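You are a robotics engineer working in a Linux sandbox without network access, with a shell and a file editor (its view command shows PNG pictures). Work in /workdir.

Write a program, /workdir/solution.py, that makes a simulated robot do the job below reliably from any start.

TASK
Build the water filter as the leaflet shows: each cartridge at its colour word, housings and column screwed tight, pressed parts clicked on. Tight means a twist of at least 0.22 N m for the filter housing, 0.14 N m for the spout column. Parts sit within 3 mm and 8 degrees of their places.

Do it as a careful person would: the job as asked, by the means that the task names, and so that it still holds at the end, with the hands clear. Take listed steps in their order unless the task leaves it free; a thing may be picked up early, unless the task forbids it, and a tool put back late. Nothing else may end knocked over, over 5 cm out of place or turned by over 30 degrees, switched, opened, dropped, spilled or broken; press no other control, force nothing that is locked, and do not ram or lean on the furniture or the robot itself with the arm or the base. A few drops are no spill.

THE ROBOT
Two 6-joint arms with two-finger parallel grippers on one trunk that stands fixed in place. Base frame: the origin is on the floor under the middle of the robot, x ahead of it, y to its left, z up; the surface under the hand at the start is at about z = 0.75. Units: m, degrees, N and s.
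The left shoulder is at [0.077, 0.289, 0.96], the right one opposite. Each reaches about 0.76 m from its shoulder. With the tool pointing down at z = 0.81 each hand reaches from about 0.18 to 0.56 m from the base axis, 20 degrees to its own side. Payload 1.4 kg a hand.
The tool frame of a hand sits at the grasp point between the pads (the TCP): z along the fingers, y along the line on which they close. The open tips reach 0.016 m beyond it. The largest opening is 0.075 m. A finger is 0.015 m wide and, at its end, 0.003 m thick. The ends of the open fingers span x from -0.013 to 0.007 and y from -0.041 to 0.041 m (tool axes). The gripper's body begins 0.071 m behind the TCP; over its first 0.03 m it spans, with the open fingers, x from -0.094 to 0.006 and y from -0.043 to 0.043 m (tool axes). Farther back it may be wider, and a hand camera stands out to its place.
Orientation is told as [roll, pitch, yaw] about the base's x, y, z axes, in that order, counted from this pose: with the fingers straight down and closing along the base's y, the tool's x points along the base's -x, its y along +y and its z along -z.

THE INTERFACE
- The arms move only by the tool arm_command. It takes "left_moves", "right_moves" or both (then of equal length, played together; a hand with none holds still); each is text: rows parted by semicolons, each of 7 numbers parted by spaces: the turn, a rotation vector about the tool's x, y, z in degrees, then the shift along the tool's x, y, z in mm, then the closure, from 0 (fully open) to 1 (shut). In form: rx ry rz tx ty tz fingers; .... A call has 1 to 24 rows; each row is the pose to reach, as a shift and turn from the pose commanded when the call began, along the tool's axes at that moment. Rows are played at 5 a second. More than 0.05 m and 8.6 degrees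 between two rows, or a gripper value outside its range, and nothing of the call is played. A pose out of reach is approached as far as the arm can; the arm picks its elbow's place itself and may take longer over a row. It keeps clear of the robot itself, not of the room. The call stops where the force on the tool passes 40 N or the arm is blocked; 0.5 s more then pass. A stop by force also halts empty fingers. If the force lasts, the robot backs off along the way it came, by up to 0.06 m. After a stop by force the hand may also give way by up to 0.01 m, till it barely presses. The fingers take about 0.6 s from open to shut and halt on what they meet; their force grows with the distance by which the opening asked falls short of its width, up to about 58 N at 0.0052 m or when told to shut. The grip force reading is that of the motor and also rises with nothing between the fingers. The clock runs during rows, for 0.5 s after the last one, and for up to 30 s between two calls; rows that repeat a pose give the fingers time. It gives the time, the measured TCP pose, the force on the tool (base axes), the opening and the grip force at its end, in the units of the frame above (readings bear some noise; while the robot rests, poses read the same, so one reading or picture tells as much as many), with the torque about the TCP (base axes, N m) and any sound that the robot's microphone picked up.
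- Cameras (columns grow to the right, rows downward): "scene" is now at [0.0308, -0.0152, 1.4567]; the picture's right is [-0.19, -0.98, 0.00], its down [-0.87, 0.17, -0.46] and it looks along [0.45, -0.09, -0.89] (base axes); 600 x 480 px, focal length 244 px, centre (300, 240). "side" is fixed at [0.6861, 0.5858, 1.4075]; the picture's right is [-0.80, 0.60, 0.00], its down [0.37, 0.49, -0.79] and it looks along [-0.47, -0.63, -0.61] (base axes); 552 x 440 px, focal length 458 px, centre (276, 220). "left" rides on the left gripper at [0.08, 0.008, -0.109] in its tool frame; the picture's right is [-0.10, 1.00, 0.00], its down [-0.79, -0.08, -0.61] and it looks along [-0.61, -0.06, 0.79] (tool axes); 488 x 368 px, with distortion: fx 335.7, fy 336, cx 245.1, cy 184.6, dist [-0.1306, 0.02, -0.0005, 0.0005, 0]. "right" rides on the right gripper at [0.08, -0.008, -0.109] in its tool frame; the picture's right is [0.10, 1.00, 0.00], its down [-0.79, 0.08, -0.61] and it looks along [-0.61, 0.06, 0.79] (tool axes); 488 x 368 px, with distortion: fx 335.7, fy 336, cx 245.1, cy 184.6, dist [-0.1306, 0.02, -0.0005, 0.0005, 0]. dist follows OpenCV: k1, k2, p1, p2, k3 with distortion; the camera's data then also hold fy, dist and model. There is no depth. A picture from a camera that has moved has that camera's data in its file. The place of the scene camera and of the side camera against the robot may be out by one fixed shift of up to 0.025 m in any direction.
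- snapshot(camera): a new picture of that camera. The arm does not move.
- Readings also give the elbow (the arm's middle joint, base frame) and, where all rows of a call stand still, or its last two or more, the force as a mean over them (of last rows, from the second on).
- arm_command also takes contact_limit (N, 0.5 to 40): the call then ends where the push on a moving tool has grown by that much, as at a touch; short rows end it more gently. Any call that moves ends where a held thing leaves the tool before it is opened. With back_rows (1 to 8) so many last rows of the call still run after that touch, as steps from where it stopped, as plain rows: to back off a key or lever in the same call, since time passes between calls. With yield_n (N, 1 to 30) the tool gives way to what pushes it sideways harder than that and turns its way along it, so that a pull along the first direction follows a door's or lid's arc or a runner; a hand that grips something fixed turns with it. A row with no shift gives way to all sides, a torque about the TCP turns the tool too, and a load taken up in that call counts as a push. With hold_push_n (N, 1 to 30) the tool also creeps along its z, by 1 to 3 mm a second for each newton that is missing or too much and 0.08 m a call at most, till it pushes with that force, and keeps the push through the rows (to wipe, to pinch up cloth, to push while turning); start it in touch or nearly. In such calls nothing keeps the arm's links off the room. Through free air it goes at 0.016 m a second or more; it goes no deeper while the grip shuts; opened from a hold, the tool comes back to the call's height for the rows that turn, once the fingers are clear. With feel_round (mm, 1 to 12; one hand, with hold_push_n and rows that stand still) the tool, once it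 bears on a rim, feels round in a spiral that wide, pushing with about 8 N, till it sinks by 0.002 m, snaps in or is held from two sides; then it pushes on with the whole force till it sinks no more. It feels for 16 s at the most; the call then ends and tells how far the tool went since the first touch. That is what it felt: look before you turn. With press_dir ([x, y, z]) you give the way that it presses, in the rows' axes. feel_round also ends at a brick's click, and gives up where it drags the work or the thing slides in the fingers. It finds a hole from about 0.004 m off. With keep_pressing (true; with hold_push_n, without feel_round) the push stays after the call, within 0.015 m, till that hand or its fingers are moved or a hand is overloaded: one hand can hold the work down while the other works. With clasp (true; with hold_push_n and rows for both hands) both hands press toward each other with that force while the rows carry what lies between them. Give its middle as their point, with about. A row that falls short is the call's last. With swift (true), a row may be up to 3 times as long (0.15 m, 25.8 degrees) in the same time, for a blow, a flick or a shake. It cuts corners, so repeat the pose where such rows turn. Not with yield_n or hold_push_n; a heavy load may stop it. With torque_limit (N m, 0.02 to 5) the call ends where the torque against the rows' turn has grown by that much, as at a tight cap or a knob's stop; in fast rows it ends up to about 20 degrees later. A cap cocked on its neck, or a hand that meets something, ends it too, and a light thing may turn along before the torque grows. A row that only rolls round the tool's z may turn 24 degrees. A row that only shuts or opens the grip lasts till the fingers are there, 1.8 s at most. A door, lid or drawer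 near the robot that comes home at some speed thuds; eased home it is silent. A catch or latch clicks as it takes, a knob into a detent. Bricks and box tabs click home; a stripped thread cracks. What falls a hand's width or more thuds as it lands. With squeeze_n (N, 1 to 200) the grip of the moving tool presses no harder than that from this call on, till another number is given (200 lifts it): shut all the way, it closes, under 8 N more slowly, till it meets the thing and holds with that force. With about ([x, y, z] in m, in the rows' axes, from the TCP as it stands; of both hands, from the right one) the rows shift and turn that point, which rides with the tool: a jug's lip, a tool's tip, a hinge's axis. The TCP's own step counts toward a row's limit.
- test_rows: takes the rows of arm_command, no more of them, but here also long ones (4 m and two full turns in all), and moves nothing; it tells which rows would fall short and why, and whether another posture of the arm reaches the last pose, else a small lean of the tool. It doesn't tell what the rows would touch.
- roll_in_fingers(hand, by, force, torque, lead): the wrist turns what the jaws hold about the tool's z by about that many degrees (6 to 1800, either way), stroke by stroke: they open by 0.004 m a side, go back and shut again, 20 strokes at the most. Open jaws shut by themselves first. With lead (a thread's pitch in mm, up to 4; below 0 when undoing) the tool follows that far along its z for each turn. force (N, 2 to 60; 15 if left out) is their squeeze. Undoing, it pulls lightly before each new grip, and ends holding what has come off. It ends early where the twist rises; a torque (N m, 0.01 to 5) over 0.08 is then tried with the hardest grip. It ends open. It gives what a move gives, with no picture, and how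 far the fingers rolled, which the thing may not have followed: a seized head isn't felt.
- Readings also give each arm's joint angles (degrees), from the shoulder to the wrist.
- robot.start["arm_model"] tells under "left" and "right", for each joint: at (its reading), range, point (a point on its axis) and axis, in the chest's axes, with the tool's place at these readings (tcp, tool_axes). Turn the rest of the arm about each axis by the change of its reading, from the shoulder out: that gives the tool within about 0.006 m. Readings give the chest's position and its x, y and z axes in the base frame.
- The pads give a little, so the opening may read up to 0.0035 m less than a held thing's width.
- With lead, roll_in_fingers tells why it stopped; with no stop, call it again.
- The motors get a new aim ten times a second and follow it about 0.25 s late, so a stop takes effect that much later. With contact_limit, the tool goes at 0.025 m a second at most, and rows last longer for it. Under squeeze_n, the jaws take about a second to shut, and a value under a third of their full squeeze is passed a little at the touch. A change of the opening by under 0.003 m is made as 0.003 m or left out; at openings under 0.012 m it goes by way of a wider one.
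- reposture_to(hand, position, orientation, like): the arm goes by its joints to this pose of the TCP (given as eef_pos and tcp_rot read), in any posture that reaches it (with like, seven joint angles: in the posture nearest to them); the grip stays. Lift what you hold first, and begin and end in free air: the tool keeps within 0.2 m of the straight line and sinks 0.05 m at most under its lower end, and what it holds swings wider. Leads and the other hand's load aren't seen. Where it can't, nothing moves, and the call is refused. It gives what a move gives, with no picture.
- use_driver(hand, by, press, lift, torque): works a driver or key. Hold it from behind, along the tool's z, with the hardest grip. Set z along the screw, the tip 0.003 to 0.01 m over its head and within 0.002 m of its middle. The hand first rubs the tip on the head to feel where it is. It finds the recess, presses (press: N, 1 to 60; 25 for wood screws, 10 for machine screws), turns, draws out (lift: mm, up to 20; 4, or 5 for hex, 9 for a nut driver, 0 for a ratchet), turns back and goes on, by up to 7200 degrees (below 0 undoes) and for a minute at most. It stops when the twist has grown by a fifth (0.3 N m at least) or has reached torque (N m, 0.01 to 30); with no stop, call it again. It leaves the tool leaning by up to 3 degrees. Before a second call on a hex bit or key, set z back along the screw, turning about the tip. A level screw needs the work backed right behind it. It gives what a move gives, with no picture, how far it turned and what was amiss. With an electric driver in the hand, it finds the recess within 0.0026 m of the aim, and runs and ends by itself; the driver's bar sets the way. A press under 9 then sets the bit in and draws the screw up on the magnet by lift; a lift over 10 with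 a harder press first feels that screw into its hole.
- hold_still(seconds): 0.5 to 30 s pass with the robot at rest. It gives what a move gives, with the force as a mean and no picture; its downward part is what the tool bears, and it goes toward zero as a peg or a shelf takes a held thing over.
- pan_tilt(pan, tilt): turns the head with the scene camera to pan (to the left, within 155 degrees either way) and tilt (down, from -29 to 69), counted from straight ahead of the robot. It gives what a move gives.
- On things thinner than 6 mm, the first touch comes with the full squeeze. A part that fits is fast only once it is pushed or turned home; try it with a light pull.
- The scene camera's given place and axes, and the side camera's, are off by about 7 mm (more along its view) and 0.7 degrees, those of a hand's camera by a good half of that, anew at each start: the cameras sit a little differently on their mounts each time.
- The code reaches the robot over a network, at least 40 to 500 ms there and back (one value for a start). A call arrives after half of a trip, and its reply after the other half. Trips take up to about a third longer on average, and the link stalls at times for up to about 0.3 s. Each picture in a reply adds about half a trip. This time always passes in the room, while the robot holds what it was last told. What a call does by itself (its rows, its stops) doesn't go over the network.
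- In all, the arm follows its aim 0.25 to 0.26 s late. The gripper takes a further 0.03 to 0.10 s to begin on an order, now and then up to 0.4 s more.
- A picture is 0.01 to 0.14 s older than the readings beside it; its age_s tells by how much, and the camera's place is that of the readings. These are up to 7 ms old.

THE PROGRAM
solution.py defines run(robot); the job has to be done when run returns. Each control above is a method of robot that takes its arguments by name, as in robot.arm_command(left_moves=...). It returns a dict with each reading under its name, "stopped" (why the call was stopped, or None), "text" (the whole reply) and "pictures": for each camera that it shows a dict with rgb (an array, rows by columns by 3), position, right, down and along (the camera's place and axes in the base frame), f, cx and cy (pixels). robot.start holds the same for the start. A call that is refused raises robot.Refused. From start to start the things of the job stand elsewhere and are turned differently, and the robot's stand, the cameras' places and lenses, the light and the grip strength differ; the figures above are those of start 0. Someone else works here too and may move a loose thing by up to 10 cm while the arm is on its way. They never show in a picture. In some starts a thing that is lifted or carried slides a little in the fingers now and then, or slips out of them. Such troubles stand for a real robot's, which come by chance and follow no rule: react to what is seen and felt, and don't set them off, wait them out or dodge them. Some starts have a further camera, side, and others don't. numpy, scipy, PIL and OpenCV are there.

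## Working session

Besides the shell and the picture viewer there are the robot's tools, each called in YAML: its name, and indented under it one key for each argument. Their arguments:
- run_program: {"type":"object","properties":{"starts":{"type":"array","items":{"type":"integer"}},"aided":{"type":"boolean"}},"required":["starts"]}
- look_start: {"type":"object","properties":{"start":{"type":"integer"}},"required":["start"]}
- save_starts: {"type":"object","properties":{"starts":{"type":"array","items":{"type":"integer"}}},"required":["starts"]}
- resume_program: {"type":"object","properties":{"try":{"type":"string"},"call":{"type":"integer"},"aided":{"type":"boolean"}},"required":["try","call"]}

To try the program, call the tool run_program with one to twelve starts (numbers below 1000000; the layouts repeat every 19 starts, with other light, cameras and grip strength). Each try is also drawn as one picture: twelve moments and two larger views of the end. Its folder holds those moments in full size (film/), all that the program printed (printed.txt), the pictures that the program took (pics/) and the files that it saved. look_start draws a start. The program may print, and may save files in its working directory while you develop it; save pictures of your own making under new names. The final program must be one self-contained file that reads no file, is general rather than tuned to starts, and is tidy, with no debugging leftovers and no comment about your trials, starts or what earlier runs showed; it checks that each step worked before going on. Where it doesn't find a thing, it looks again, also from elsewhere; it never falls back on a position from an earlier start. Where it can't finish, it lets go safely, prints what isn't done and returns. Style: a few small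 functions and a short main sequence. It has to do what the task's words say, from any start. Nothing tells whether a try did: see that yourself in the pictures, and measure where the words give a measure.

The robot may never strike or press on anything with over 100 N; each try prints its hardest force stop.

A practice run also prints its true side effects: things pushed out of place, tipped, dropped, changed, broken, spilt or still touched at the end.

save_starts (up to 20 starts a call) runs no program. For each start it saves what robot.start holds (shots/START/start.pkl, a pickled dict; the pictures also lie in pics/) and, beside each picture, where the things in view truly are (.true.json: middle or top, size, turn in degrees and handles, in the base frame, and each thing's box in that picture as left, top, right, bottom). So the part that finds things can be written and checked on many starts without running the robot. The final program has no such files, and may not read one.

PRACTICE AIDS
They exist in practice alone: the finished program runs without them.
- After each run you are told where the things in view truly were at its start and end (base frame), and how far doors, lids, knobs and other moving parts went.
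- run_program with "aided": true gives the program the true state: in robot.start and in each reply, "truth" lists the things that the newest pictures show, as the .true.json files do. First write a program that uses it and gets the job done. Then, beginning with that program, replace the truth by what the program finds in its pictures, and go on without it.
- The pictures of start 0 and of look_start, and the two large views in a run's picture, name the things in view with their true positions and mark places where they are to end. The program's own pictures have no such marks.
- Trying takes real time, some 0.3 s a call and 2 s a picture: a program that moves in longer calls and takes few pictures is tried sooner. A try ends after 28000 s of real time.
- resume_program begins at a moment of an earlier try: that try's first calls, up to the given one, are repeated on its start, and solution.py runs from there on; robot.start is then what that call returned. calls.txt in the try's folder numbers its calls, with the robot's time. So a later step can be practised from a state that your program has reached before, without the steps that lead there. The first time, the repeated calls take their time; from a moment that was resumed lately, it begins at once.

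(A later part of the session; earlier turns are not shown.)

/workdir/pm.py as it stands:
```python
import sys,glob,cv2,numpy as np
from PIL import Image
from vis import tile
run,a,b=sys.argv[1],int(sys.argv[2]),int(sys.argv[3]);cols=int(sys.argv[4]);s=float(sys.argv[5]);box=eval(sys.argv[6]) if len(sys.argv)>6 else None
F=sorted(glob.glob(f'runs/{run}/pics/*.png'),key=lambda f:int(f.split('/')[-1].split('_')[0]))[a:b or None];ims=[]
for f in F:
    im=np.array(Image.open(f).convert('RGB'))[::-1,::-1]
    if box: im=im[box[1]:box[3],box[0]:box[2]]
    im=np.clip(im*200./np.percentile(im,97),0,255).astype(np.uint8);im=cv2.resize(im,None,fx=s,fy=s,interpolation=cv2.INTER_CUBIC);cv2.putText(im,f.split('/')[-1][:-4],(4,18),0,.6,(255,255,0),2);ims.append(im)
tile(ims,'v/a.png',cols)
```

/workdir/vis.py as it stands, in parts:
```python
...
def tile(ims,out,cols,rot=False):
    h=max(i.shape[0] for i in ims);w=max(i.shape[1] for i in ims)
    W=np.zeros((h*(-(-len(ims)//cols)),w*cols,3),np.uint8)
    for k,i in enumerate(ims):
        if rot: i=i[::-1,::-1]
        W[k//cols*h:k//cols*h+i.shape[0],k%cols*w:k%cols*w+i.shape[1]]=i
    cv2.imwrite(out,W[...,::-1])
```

View /workdir/v/a.png

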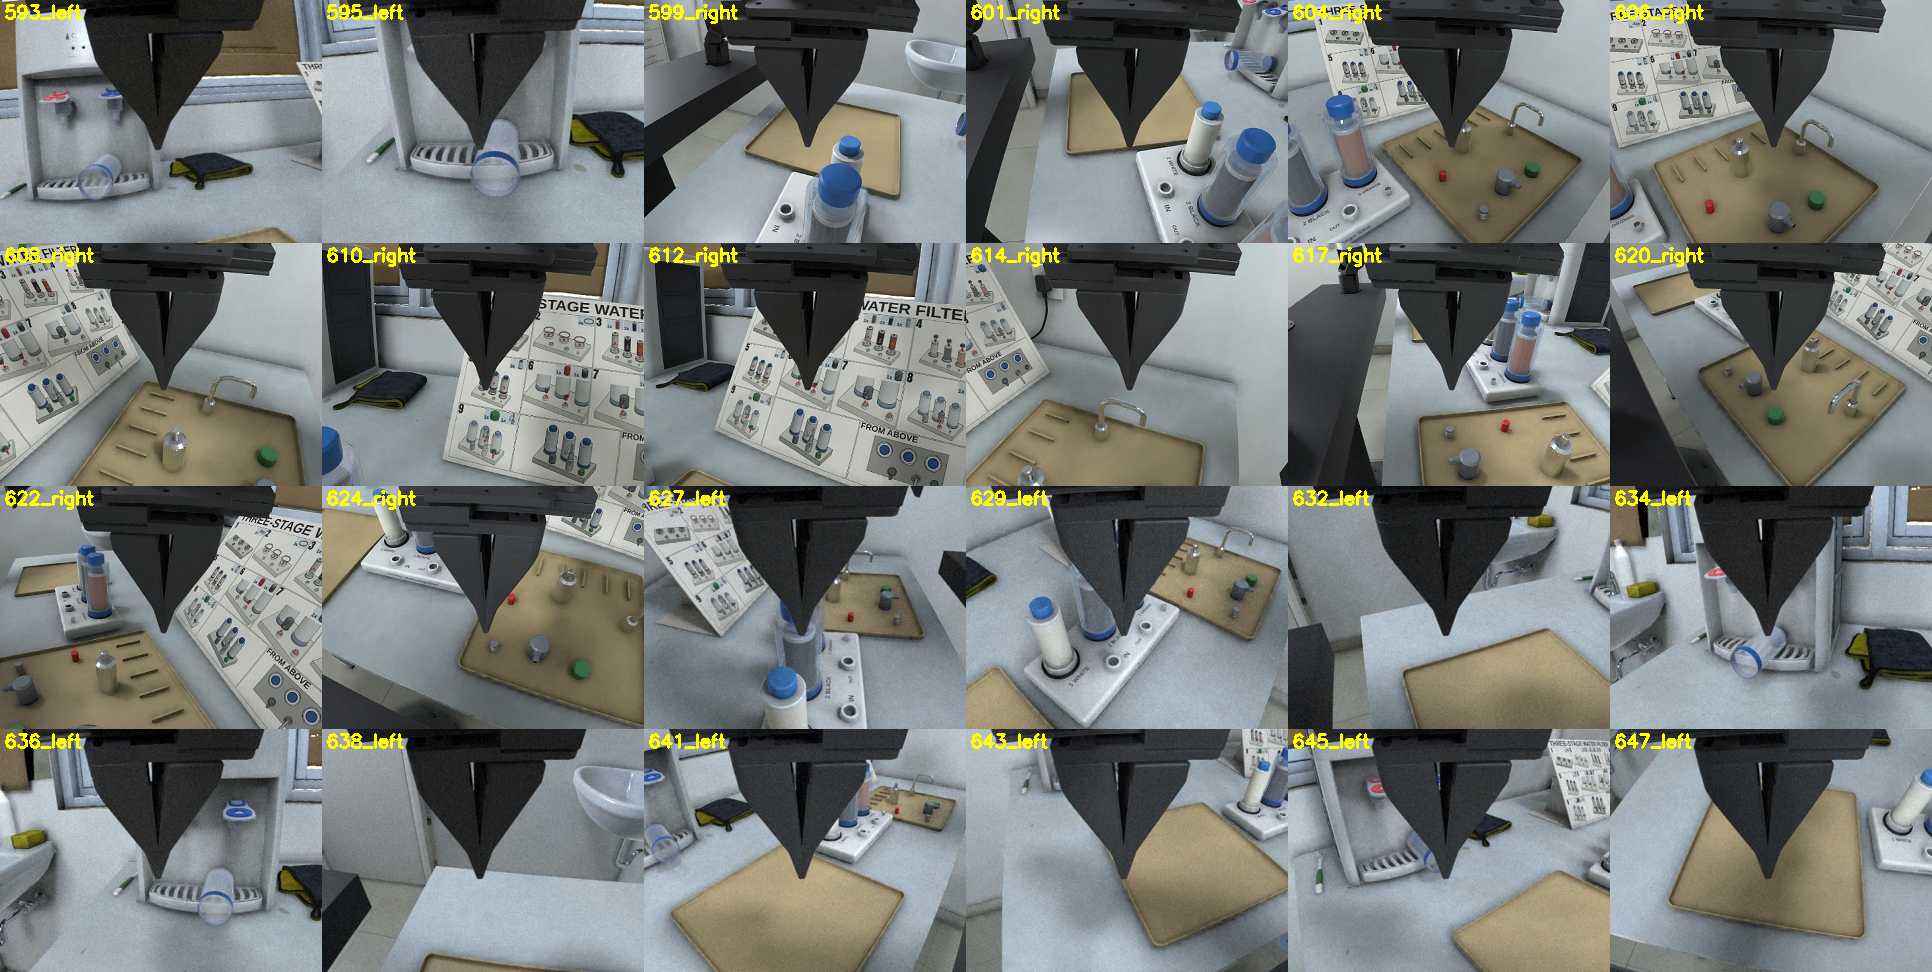

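View /workdir/runs/044_start365/film.png

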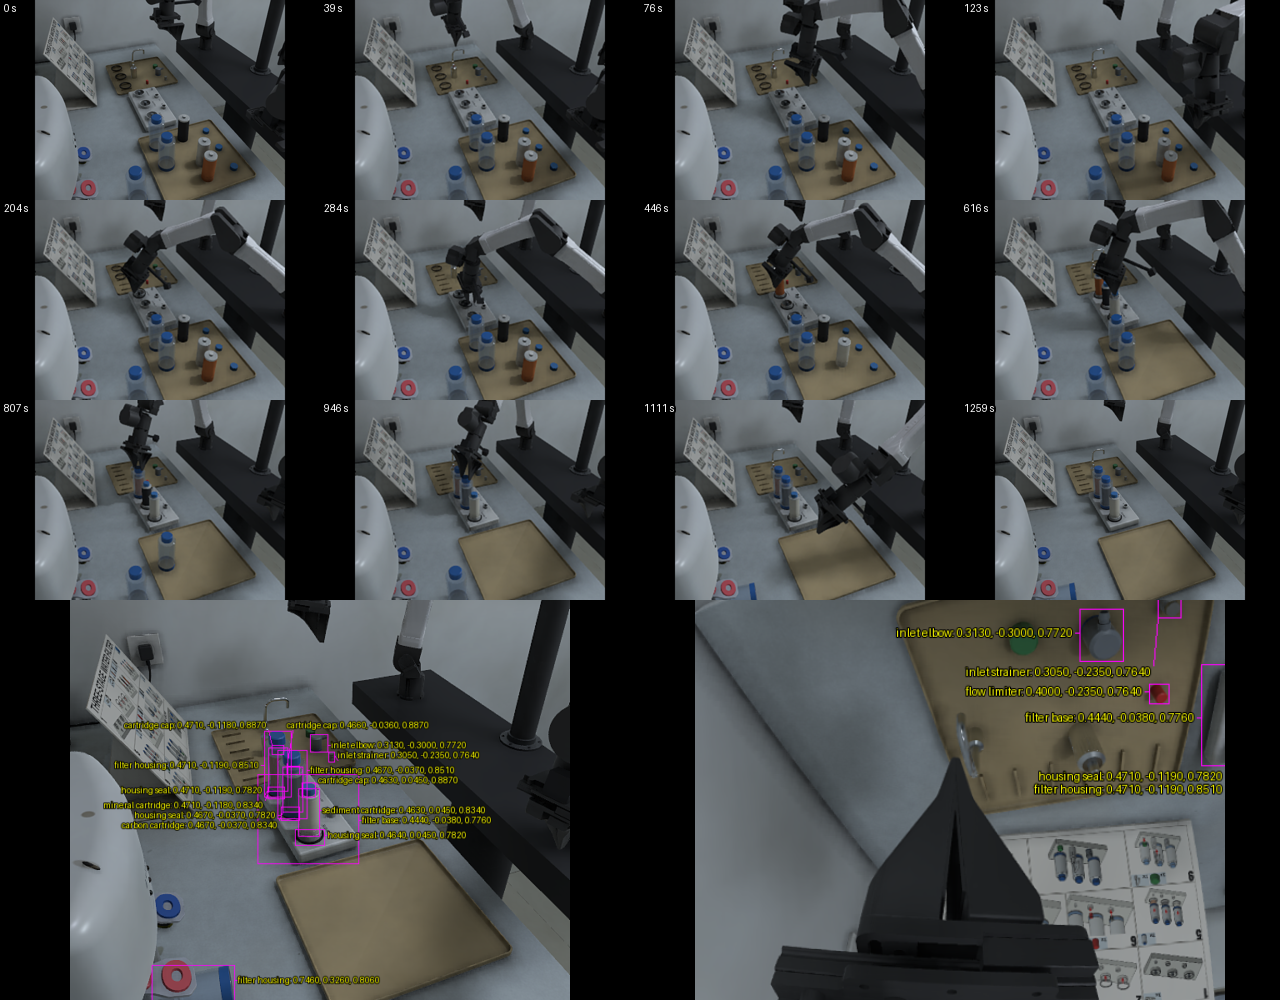

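```bash
cd /workdir && python3 pm.py 044_start365 -48 -24 6 .66; sed -n 478,524p runs/044_start365/calls.txt | tr '\n' ';'
```

```text
478 990.5 s snapshot;479 995.4 s arm_command;480 995.5 s snapshot;481 1000.4 s arm_command;482 1000.5 s snapshot;483 1005.4 s arm_command;484 1005.5 s snapshot;485 1013.9 s arm_command;486 1014.7 s arm_command;487 1015.7 s arm_command;488 1016.5 s arm_command;489 1019.5 s arm_command;490 1019.6 s snapshot;491 1022.5 s arm_command;492 1022.6 s snapshot;493 1027.3 s arm_command;494 1027.4 s snapshot;495 1030.1 s arm_command;496 1030.2 s snapshot;497 1032.3 s arm_command;498 1032.4 s snapshot;499 1041.8 s arm_command;500 1042.6 s arm_command;501 1043.7 s arm_command;502 1044.5 s arm_command;503 1045.9 s arm_command;504 1046.0 s snapshot;505 1048.9 s arm_command;506 1049.0 s snapshot;507 1053.8 s arm_command;508 1053.8 s snapshot;509 1056.6 s arm_command;510 1056.7 s snapshot;511 1059.0 s arm_command;512 1059.0 s snapshot;513 1069.0 s arm_command;514 1069.8 s arm_command;515 1070.9 s arm_command;516 1071.7 s arm_command;517 1073.1 s arm_command;518 1073.2 s snapshot;519 1076.1 s arm_command;520 1076.2 s snapshot;521 1080.9 s arm_command;522 1081.0 s snapshot;523 1083.8 s arm_command;524 1083.8 s snapshot;
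```

View /workdir/v/a.png

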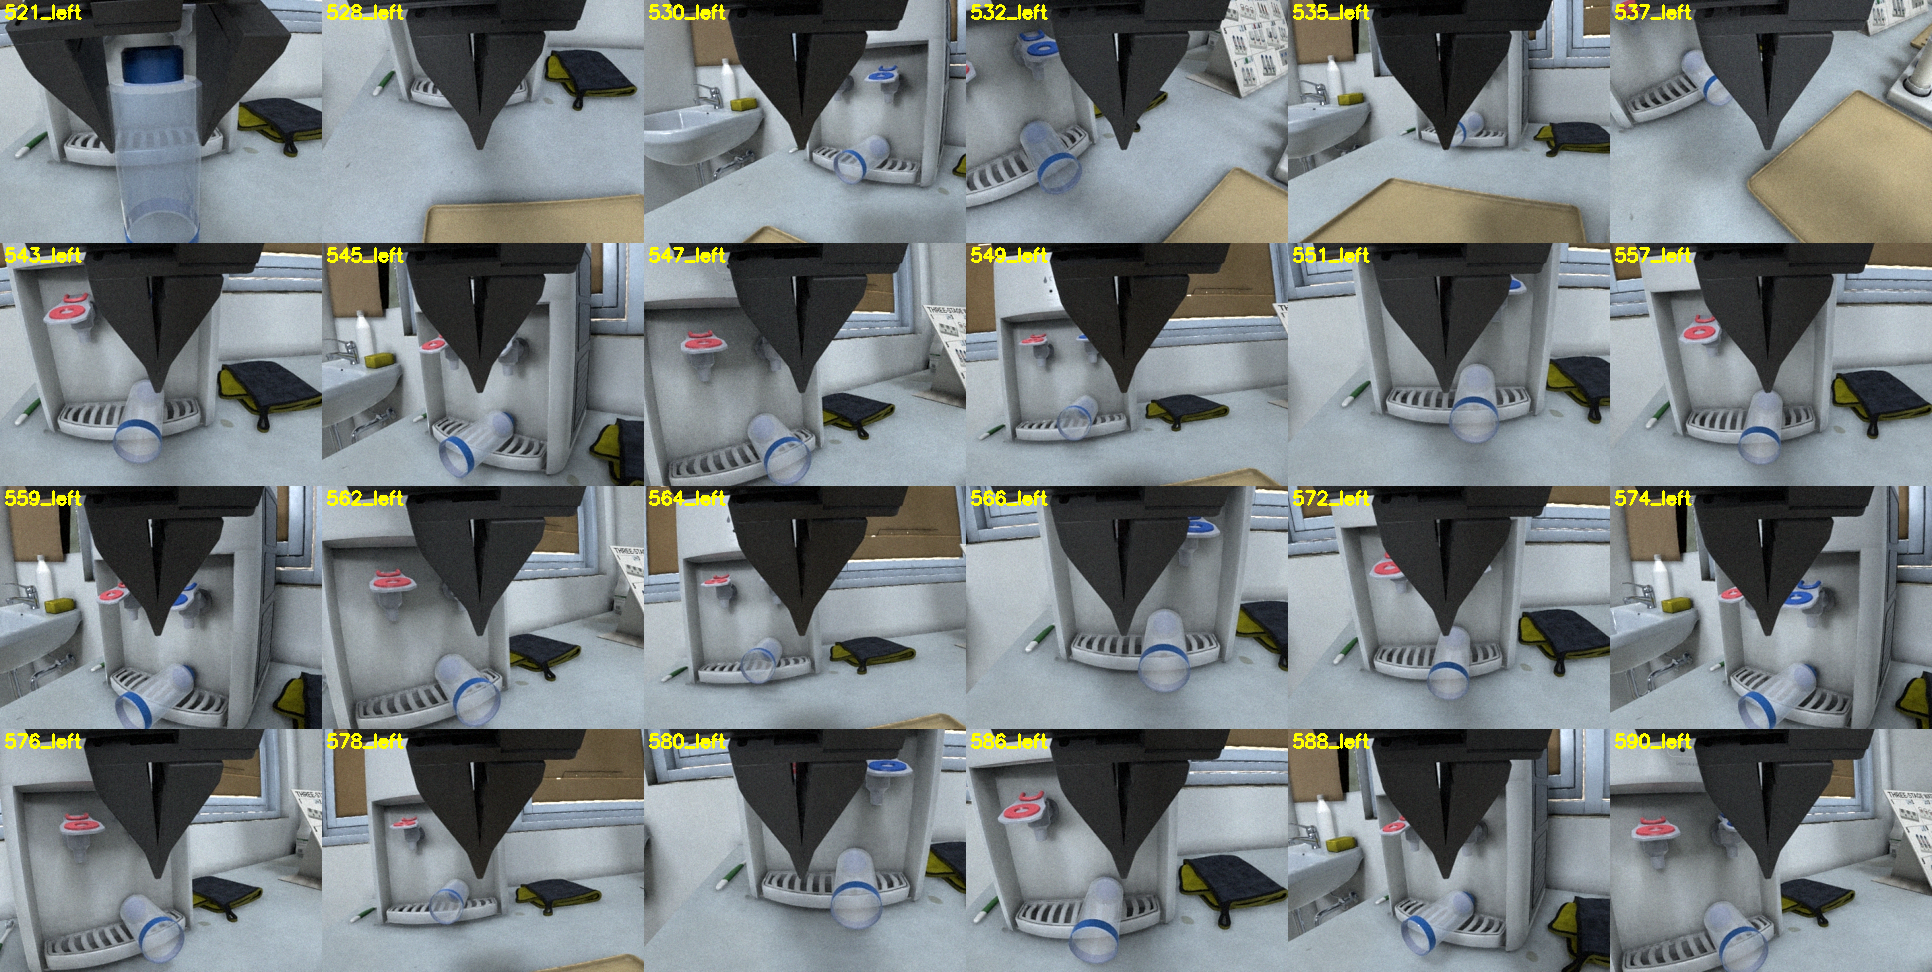

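```bash
cd /workdir && python3 pm.py 044_start365 -54 -46 4 .9; sed -n 460,480p runs/044_start365/calls.txt | tr '\n' ';'; python3 -c "
import glob,numpy as np,cv2
from PIL import Image
from vis import tile
ims=[]
for d in sorted(glob.glob('runs/04[34]_*')):
    if d.endswith('365'): continue
    for f in sorted(glob.glob(d+'/film/*.png'))[5:11]:
        im=np.array(Image.open(f).convert('RGB')); w=im.shape[1]; im=im[:,int(w*.11):int(w*.89)]; s=320/im.shape[1]
        im=cv2.resize(im,None,fx=s,fy=s,interpolation=cv2.INTER_AREA); im=np.clip(im*1.4,0,255).astype(np.uint8); cv2.putText(im,d[-3:]+' '+f.split('_')[-1][:-4],(4,16),0,.5,(255,255,0),2); ims.append(im)
tile(ims[:30],'v/f1.png',6); tile(ims[30:],'v/f2.png',6)
"
```

```text
460 964.5 s arm_command;461 968.1 s arm_command;462 968.2 s snapshot;463 970.6 s arm_command;464 972.0 s arm_command;465 972.0 s snapshot;466 973.1 s arm_command;467 974.9 s arm_command;468 976.7 s arm_command;469 976.8 s snapshot;470 980.1 s arm_command;471 981.1 s arm_command;472 981.9 s arm_command;473 983.0 s arm_command;474 984.1 s arm_command;475 987.0 s arm_command;476 987.1 s snapshot;477 990.4 s arm_command;478 990.5 s snapshot;479 995.4 s arm_command;480 995.5 s snapshot;
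```

View /workdir/v/a.png

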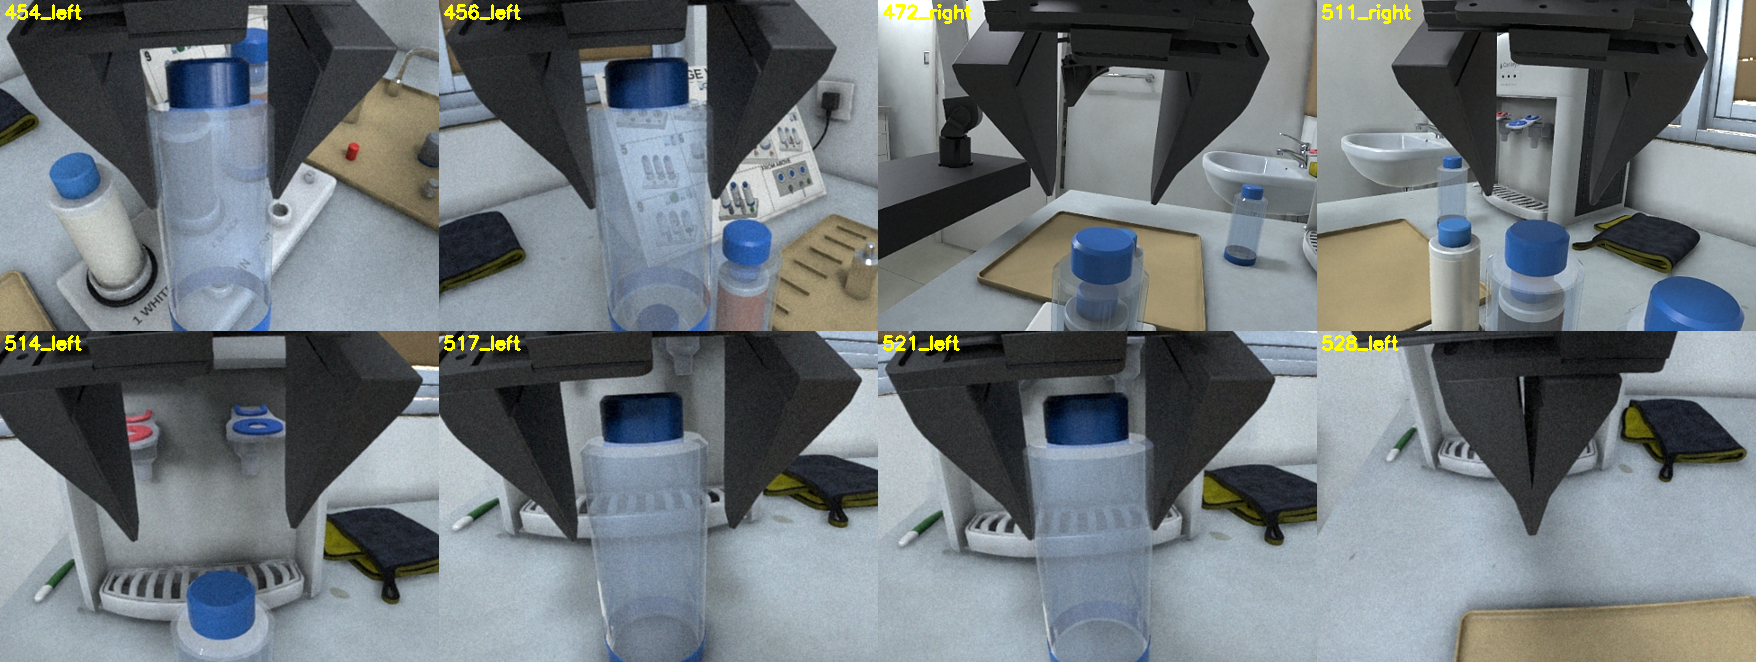

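View /workdir/v/f1.png

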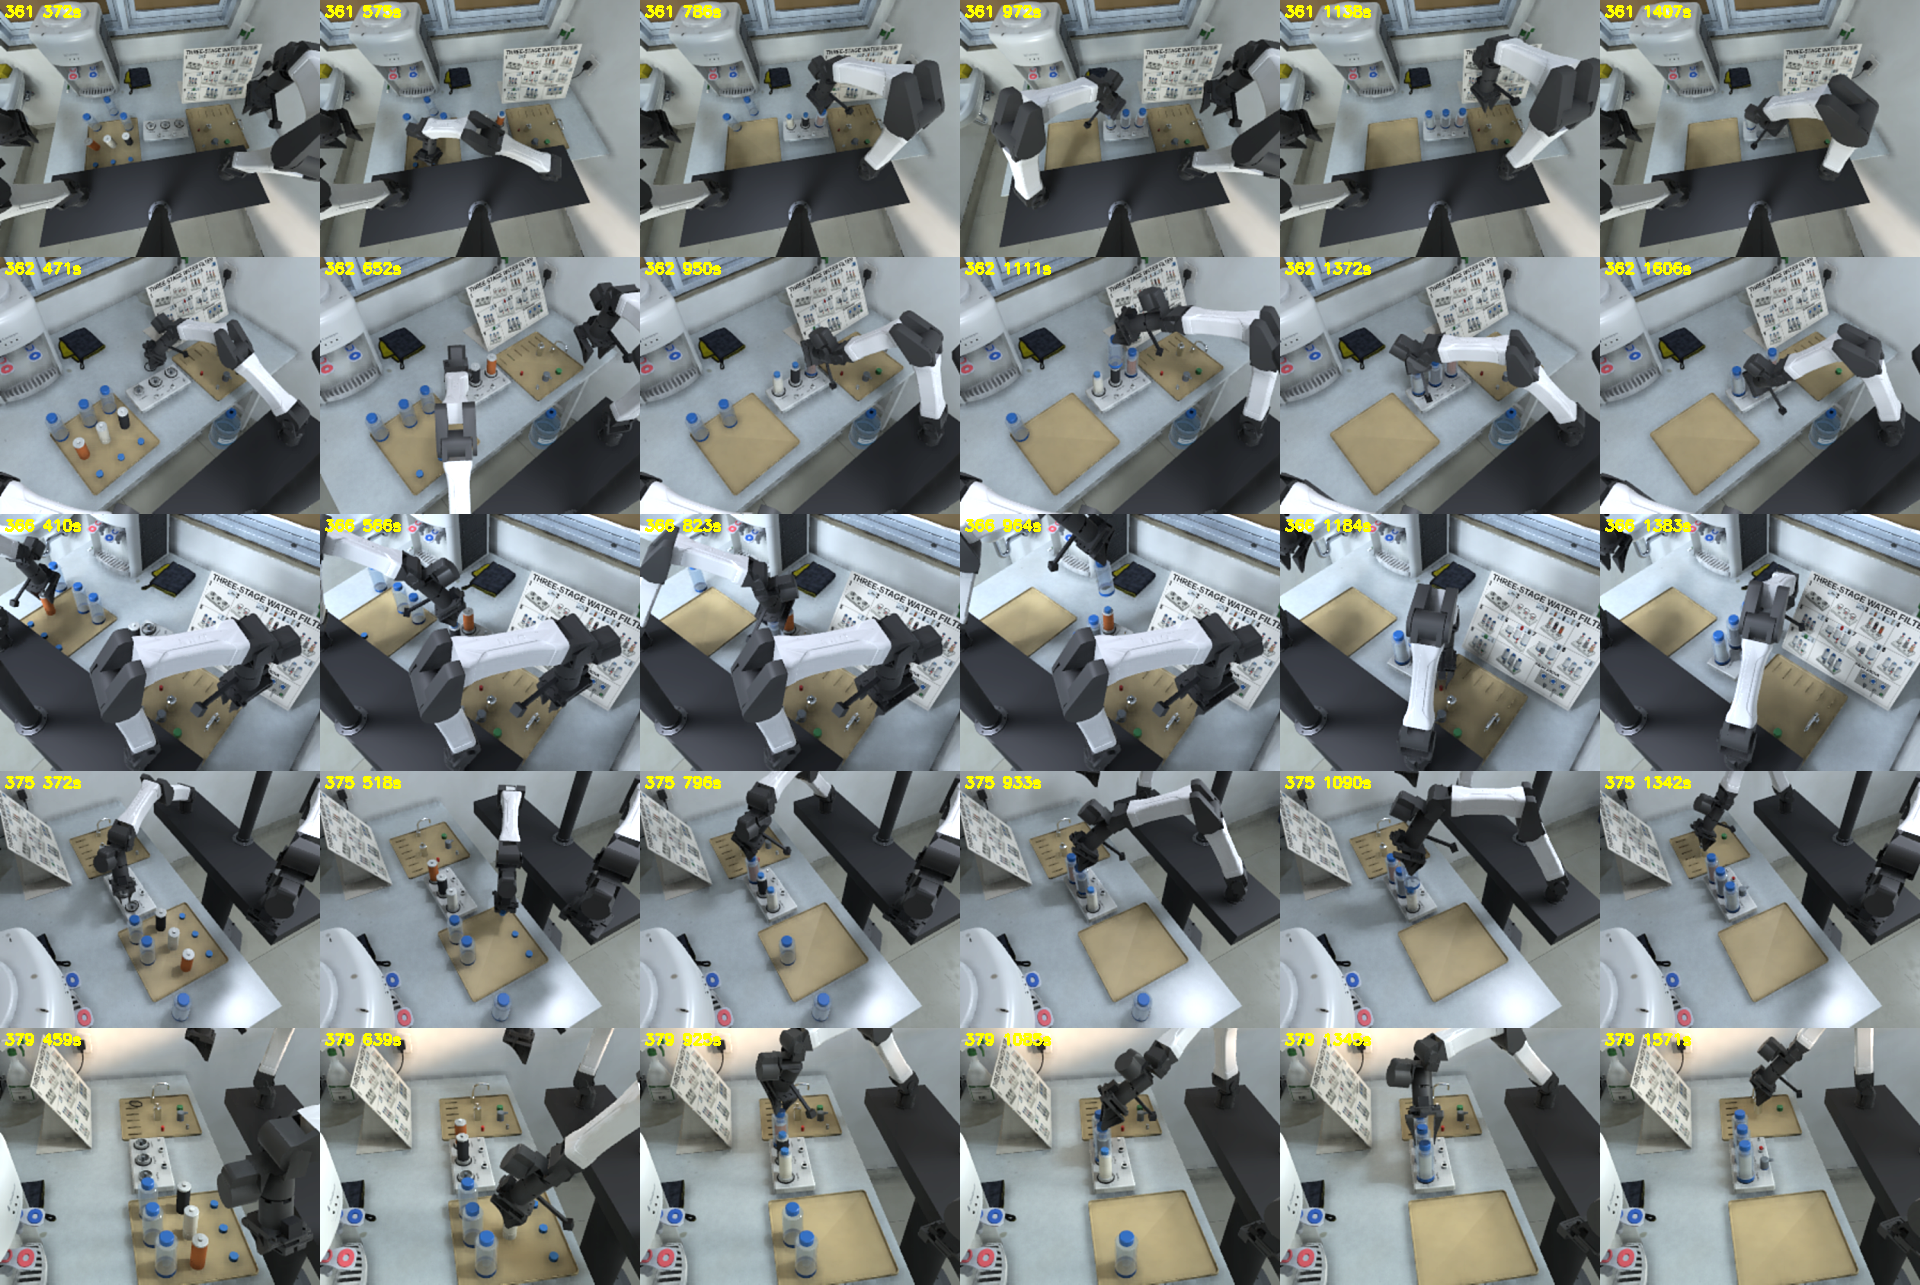

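View /workdir/v/f2.png

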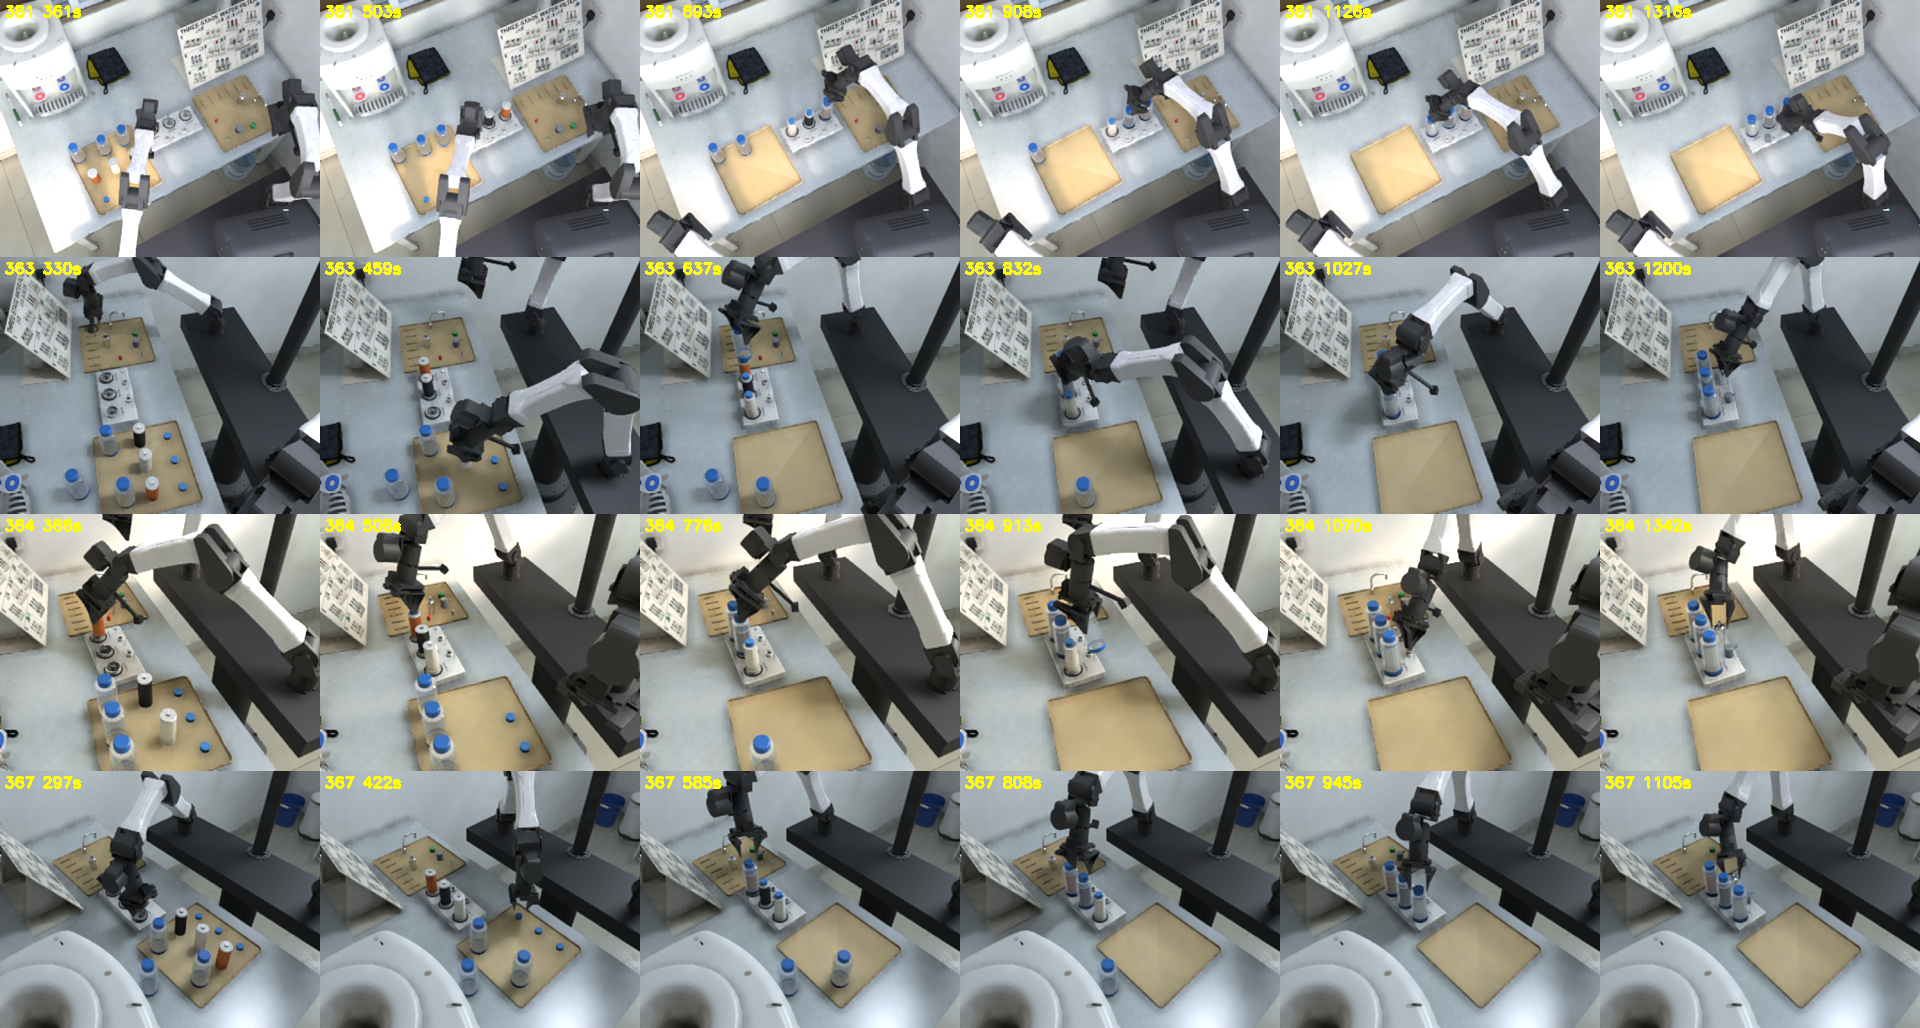

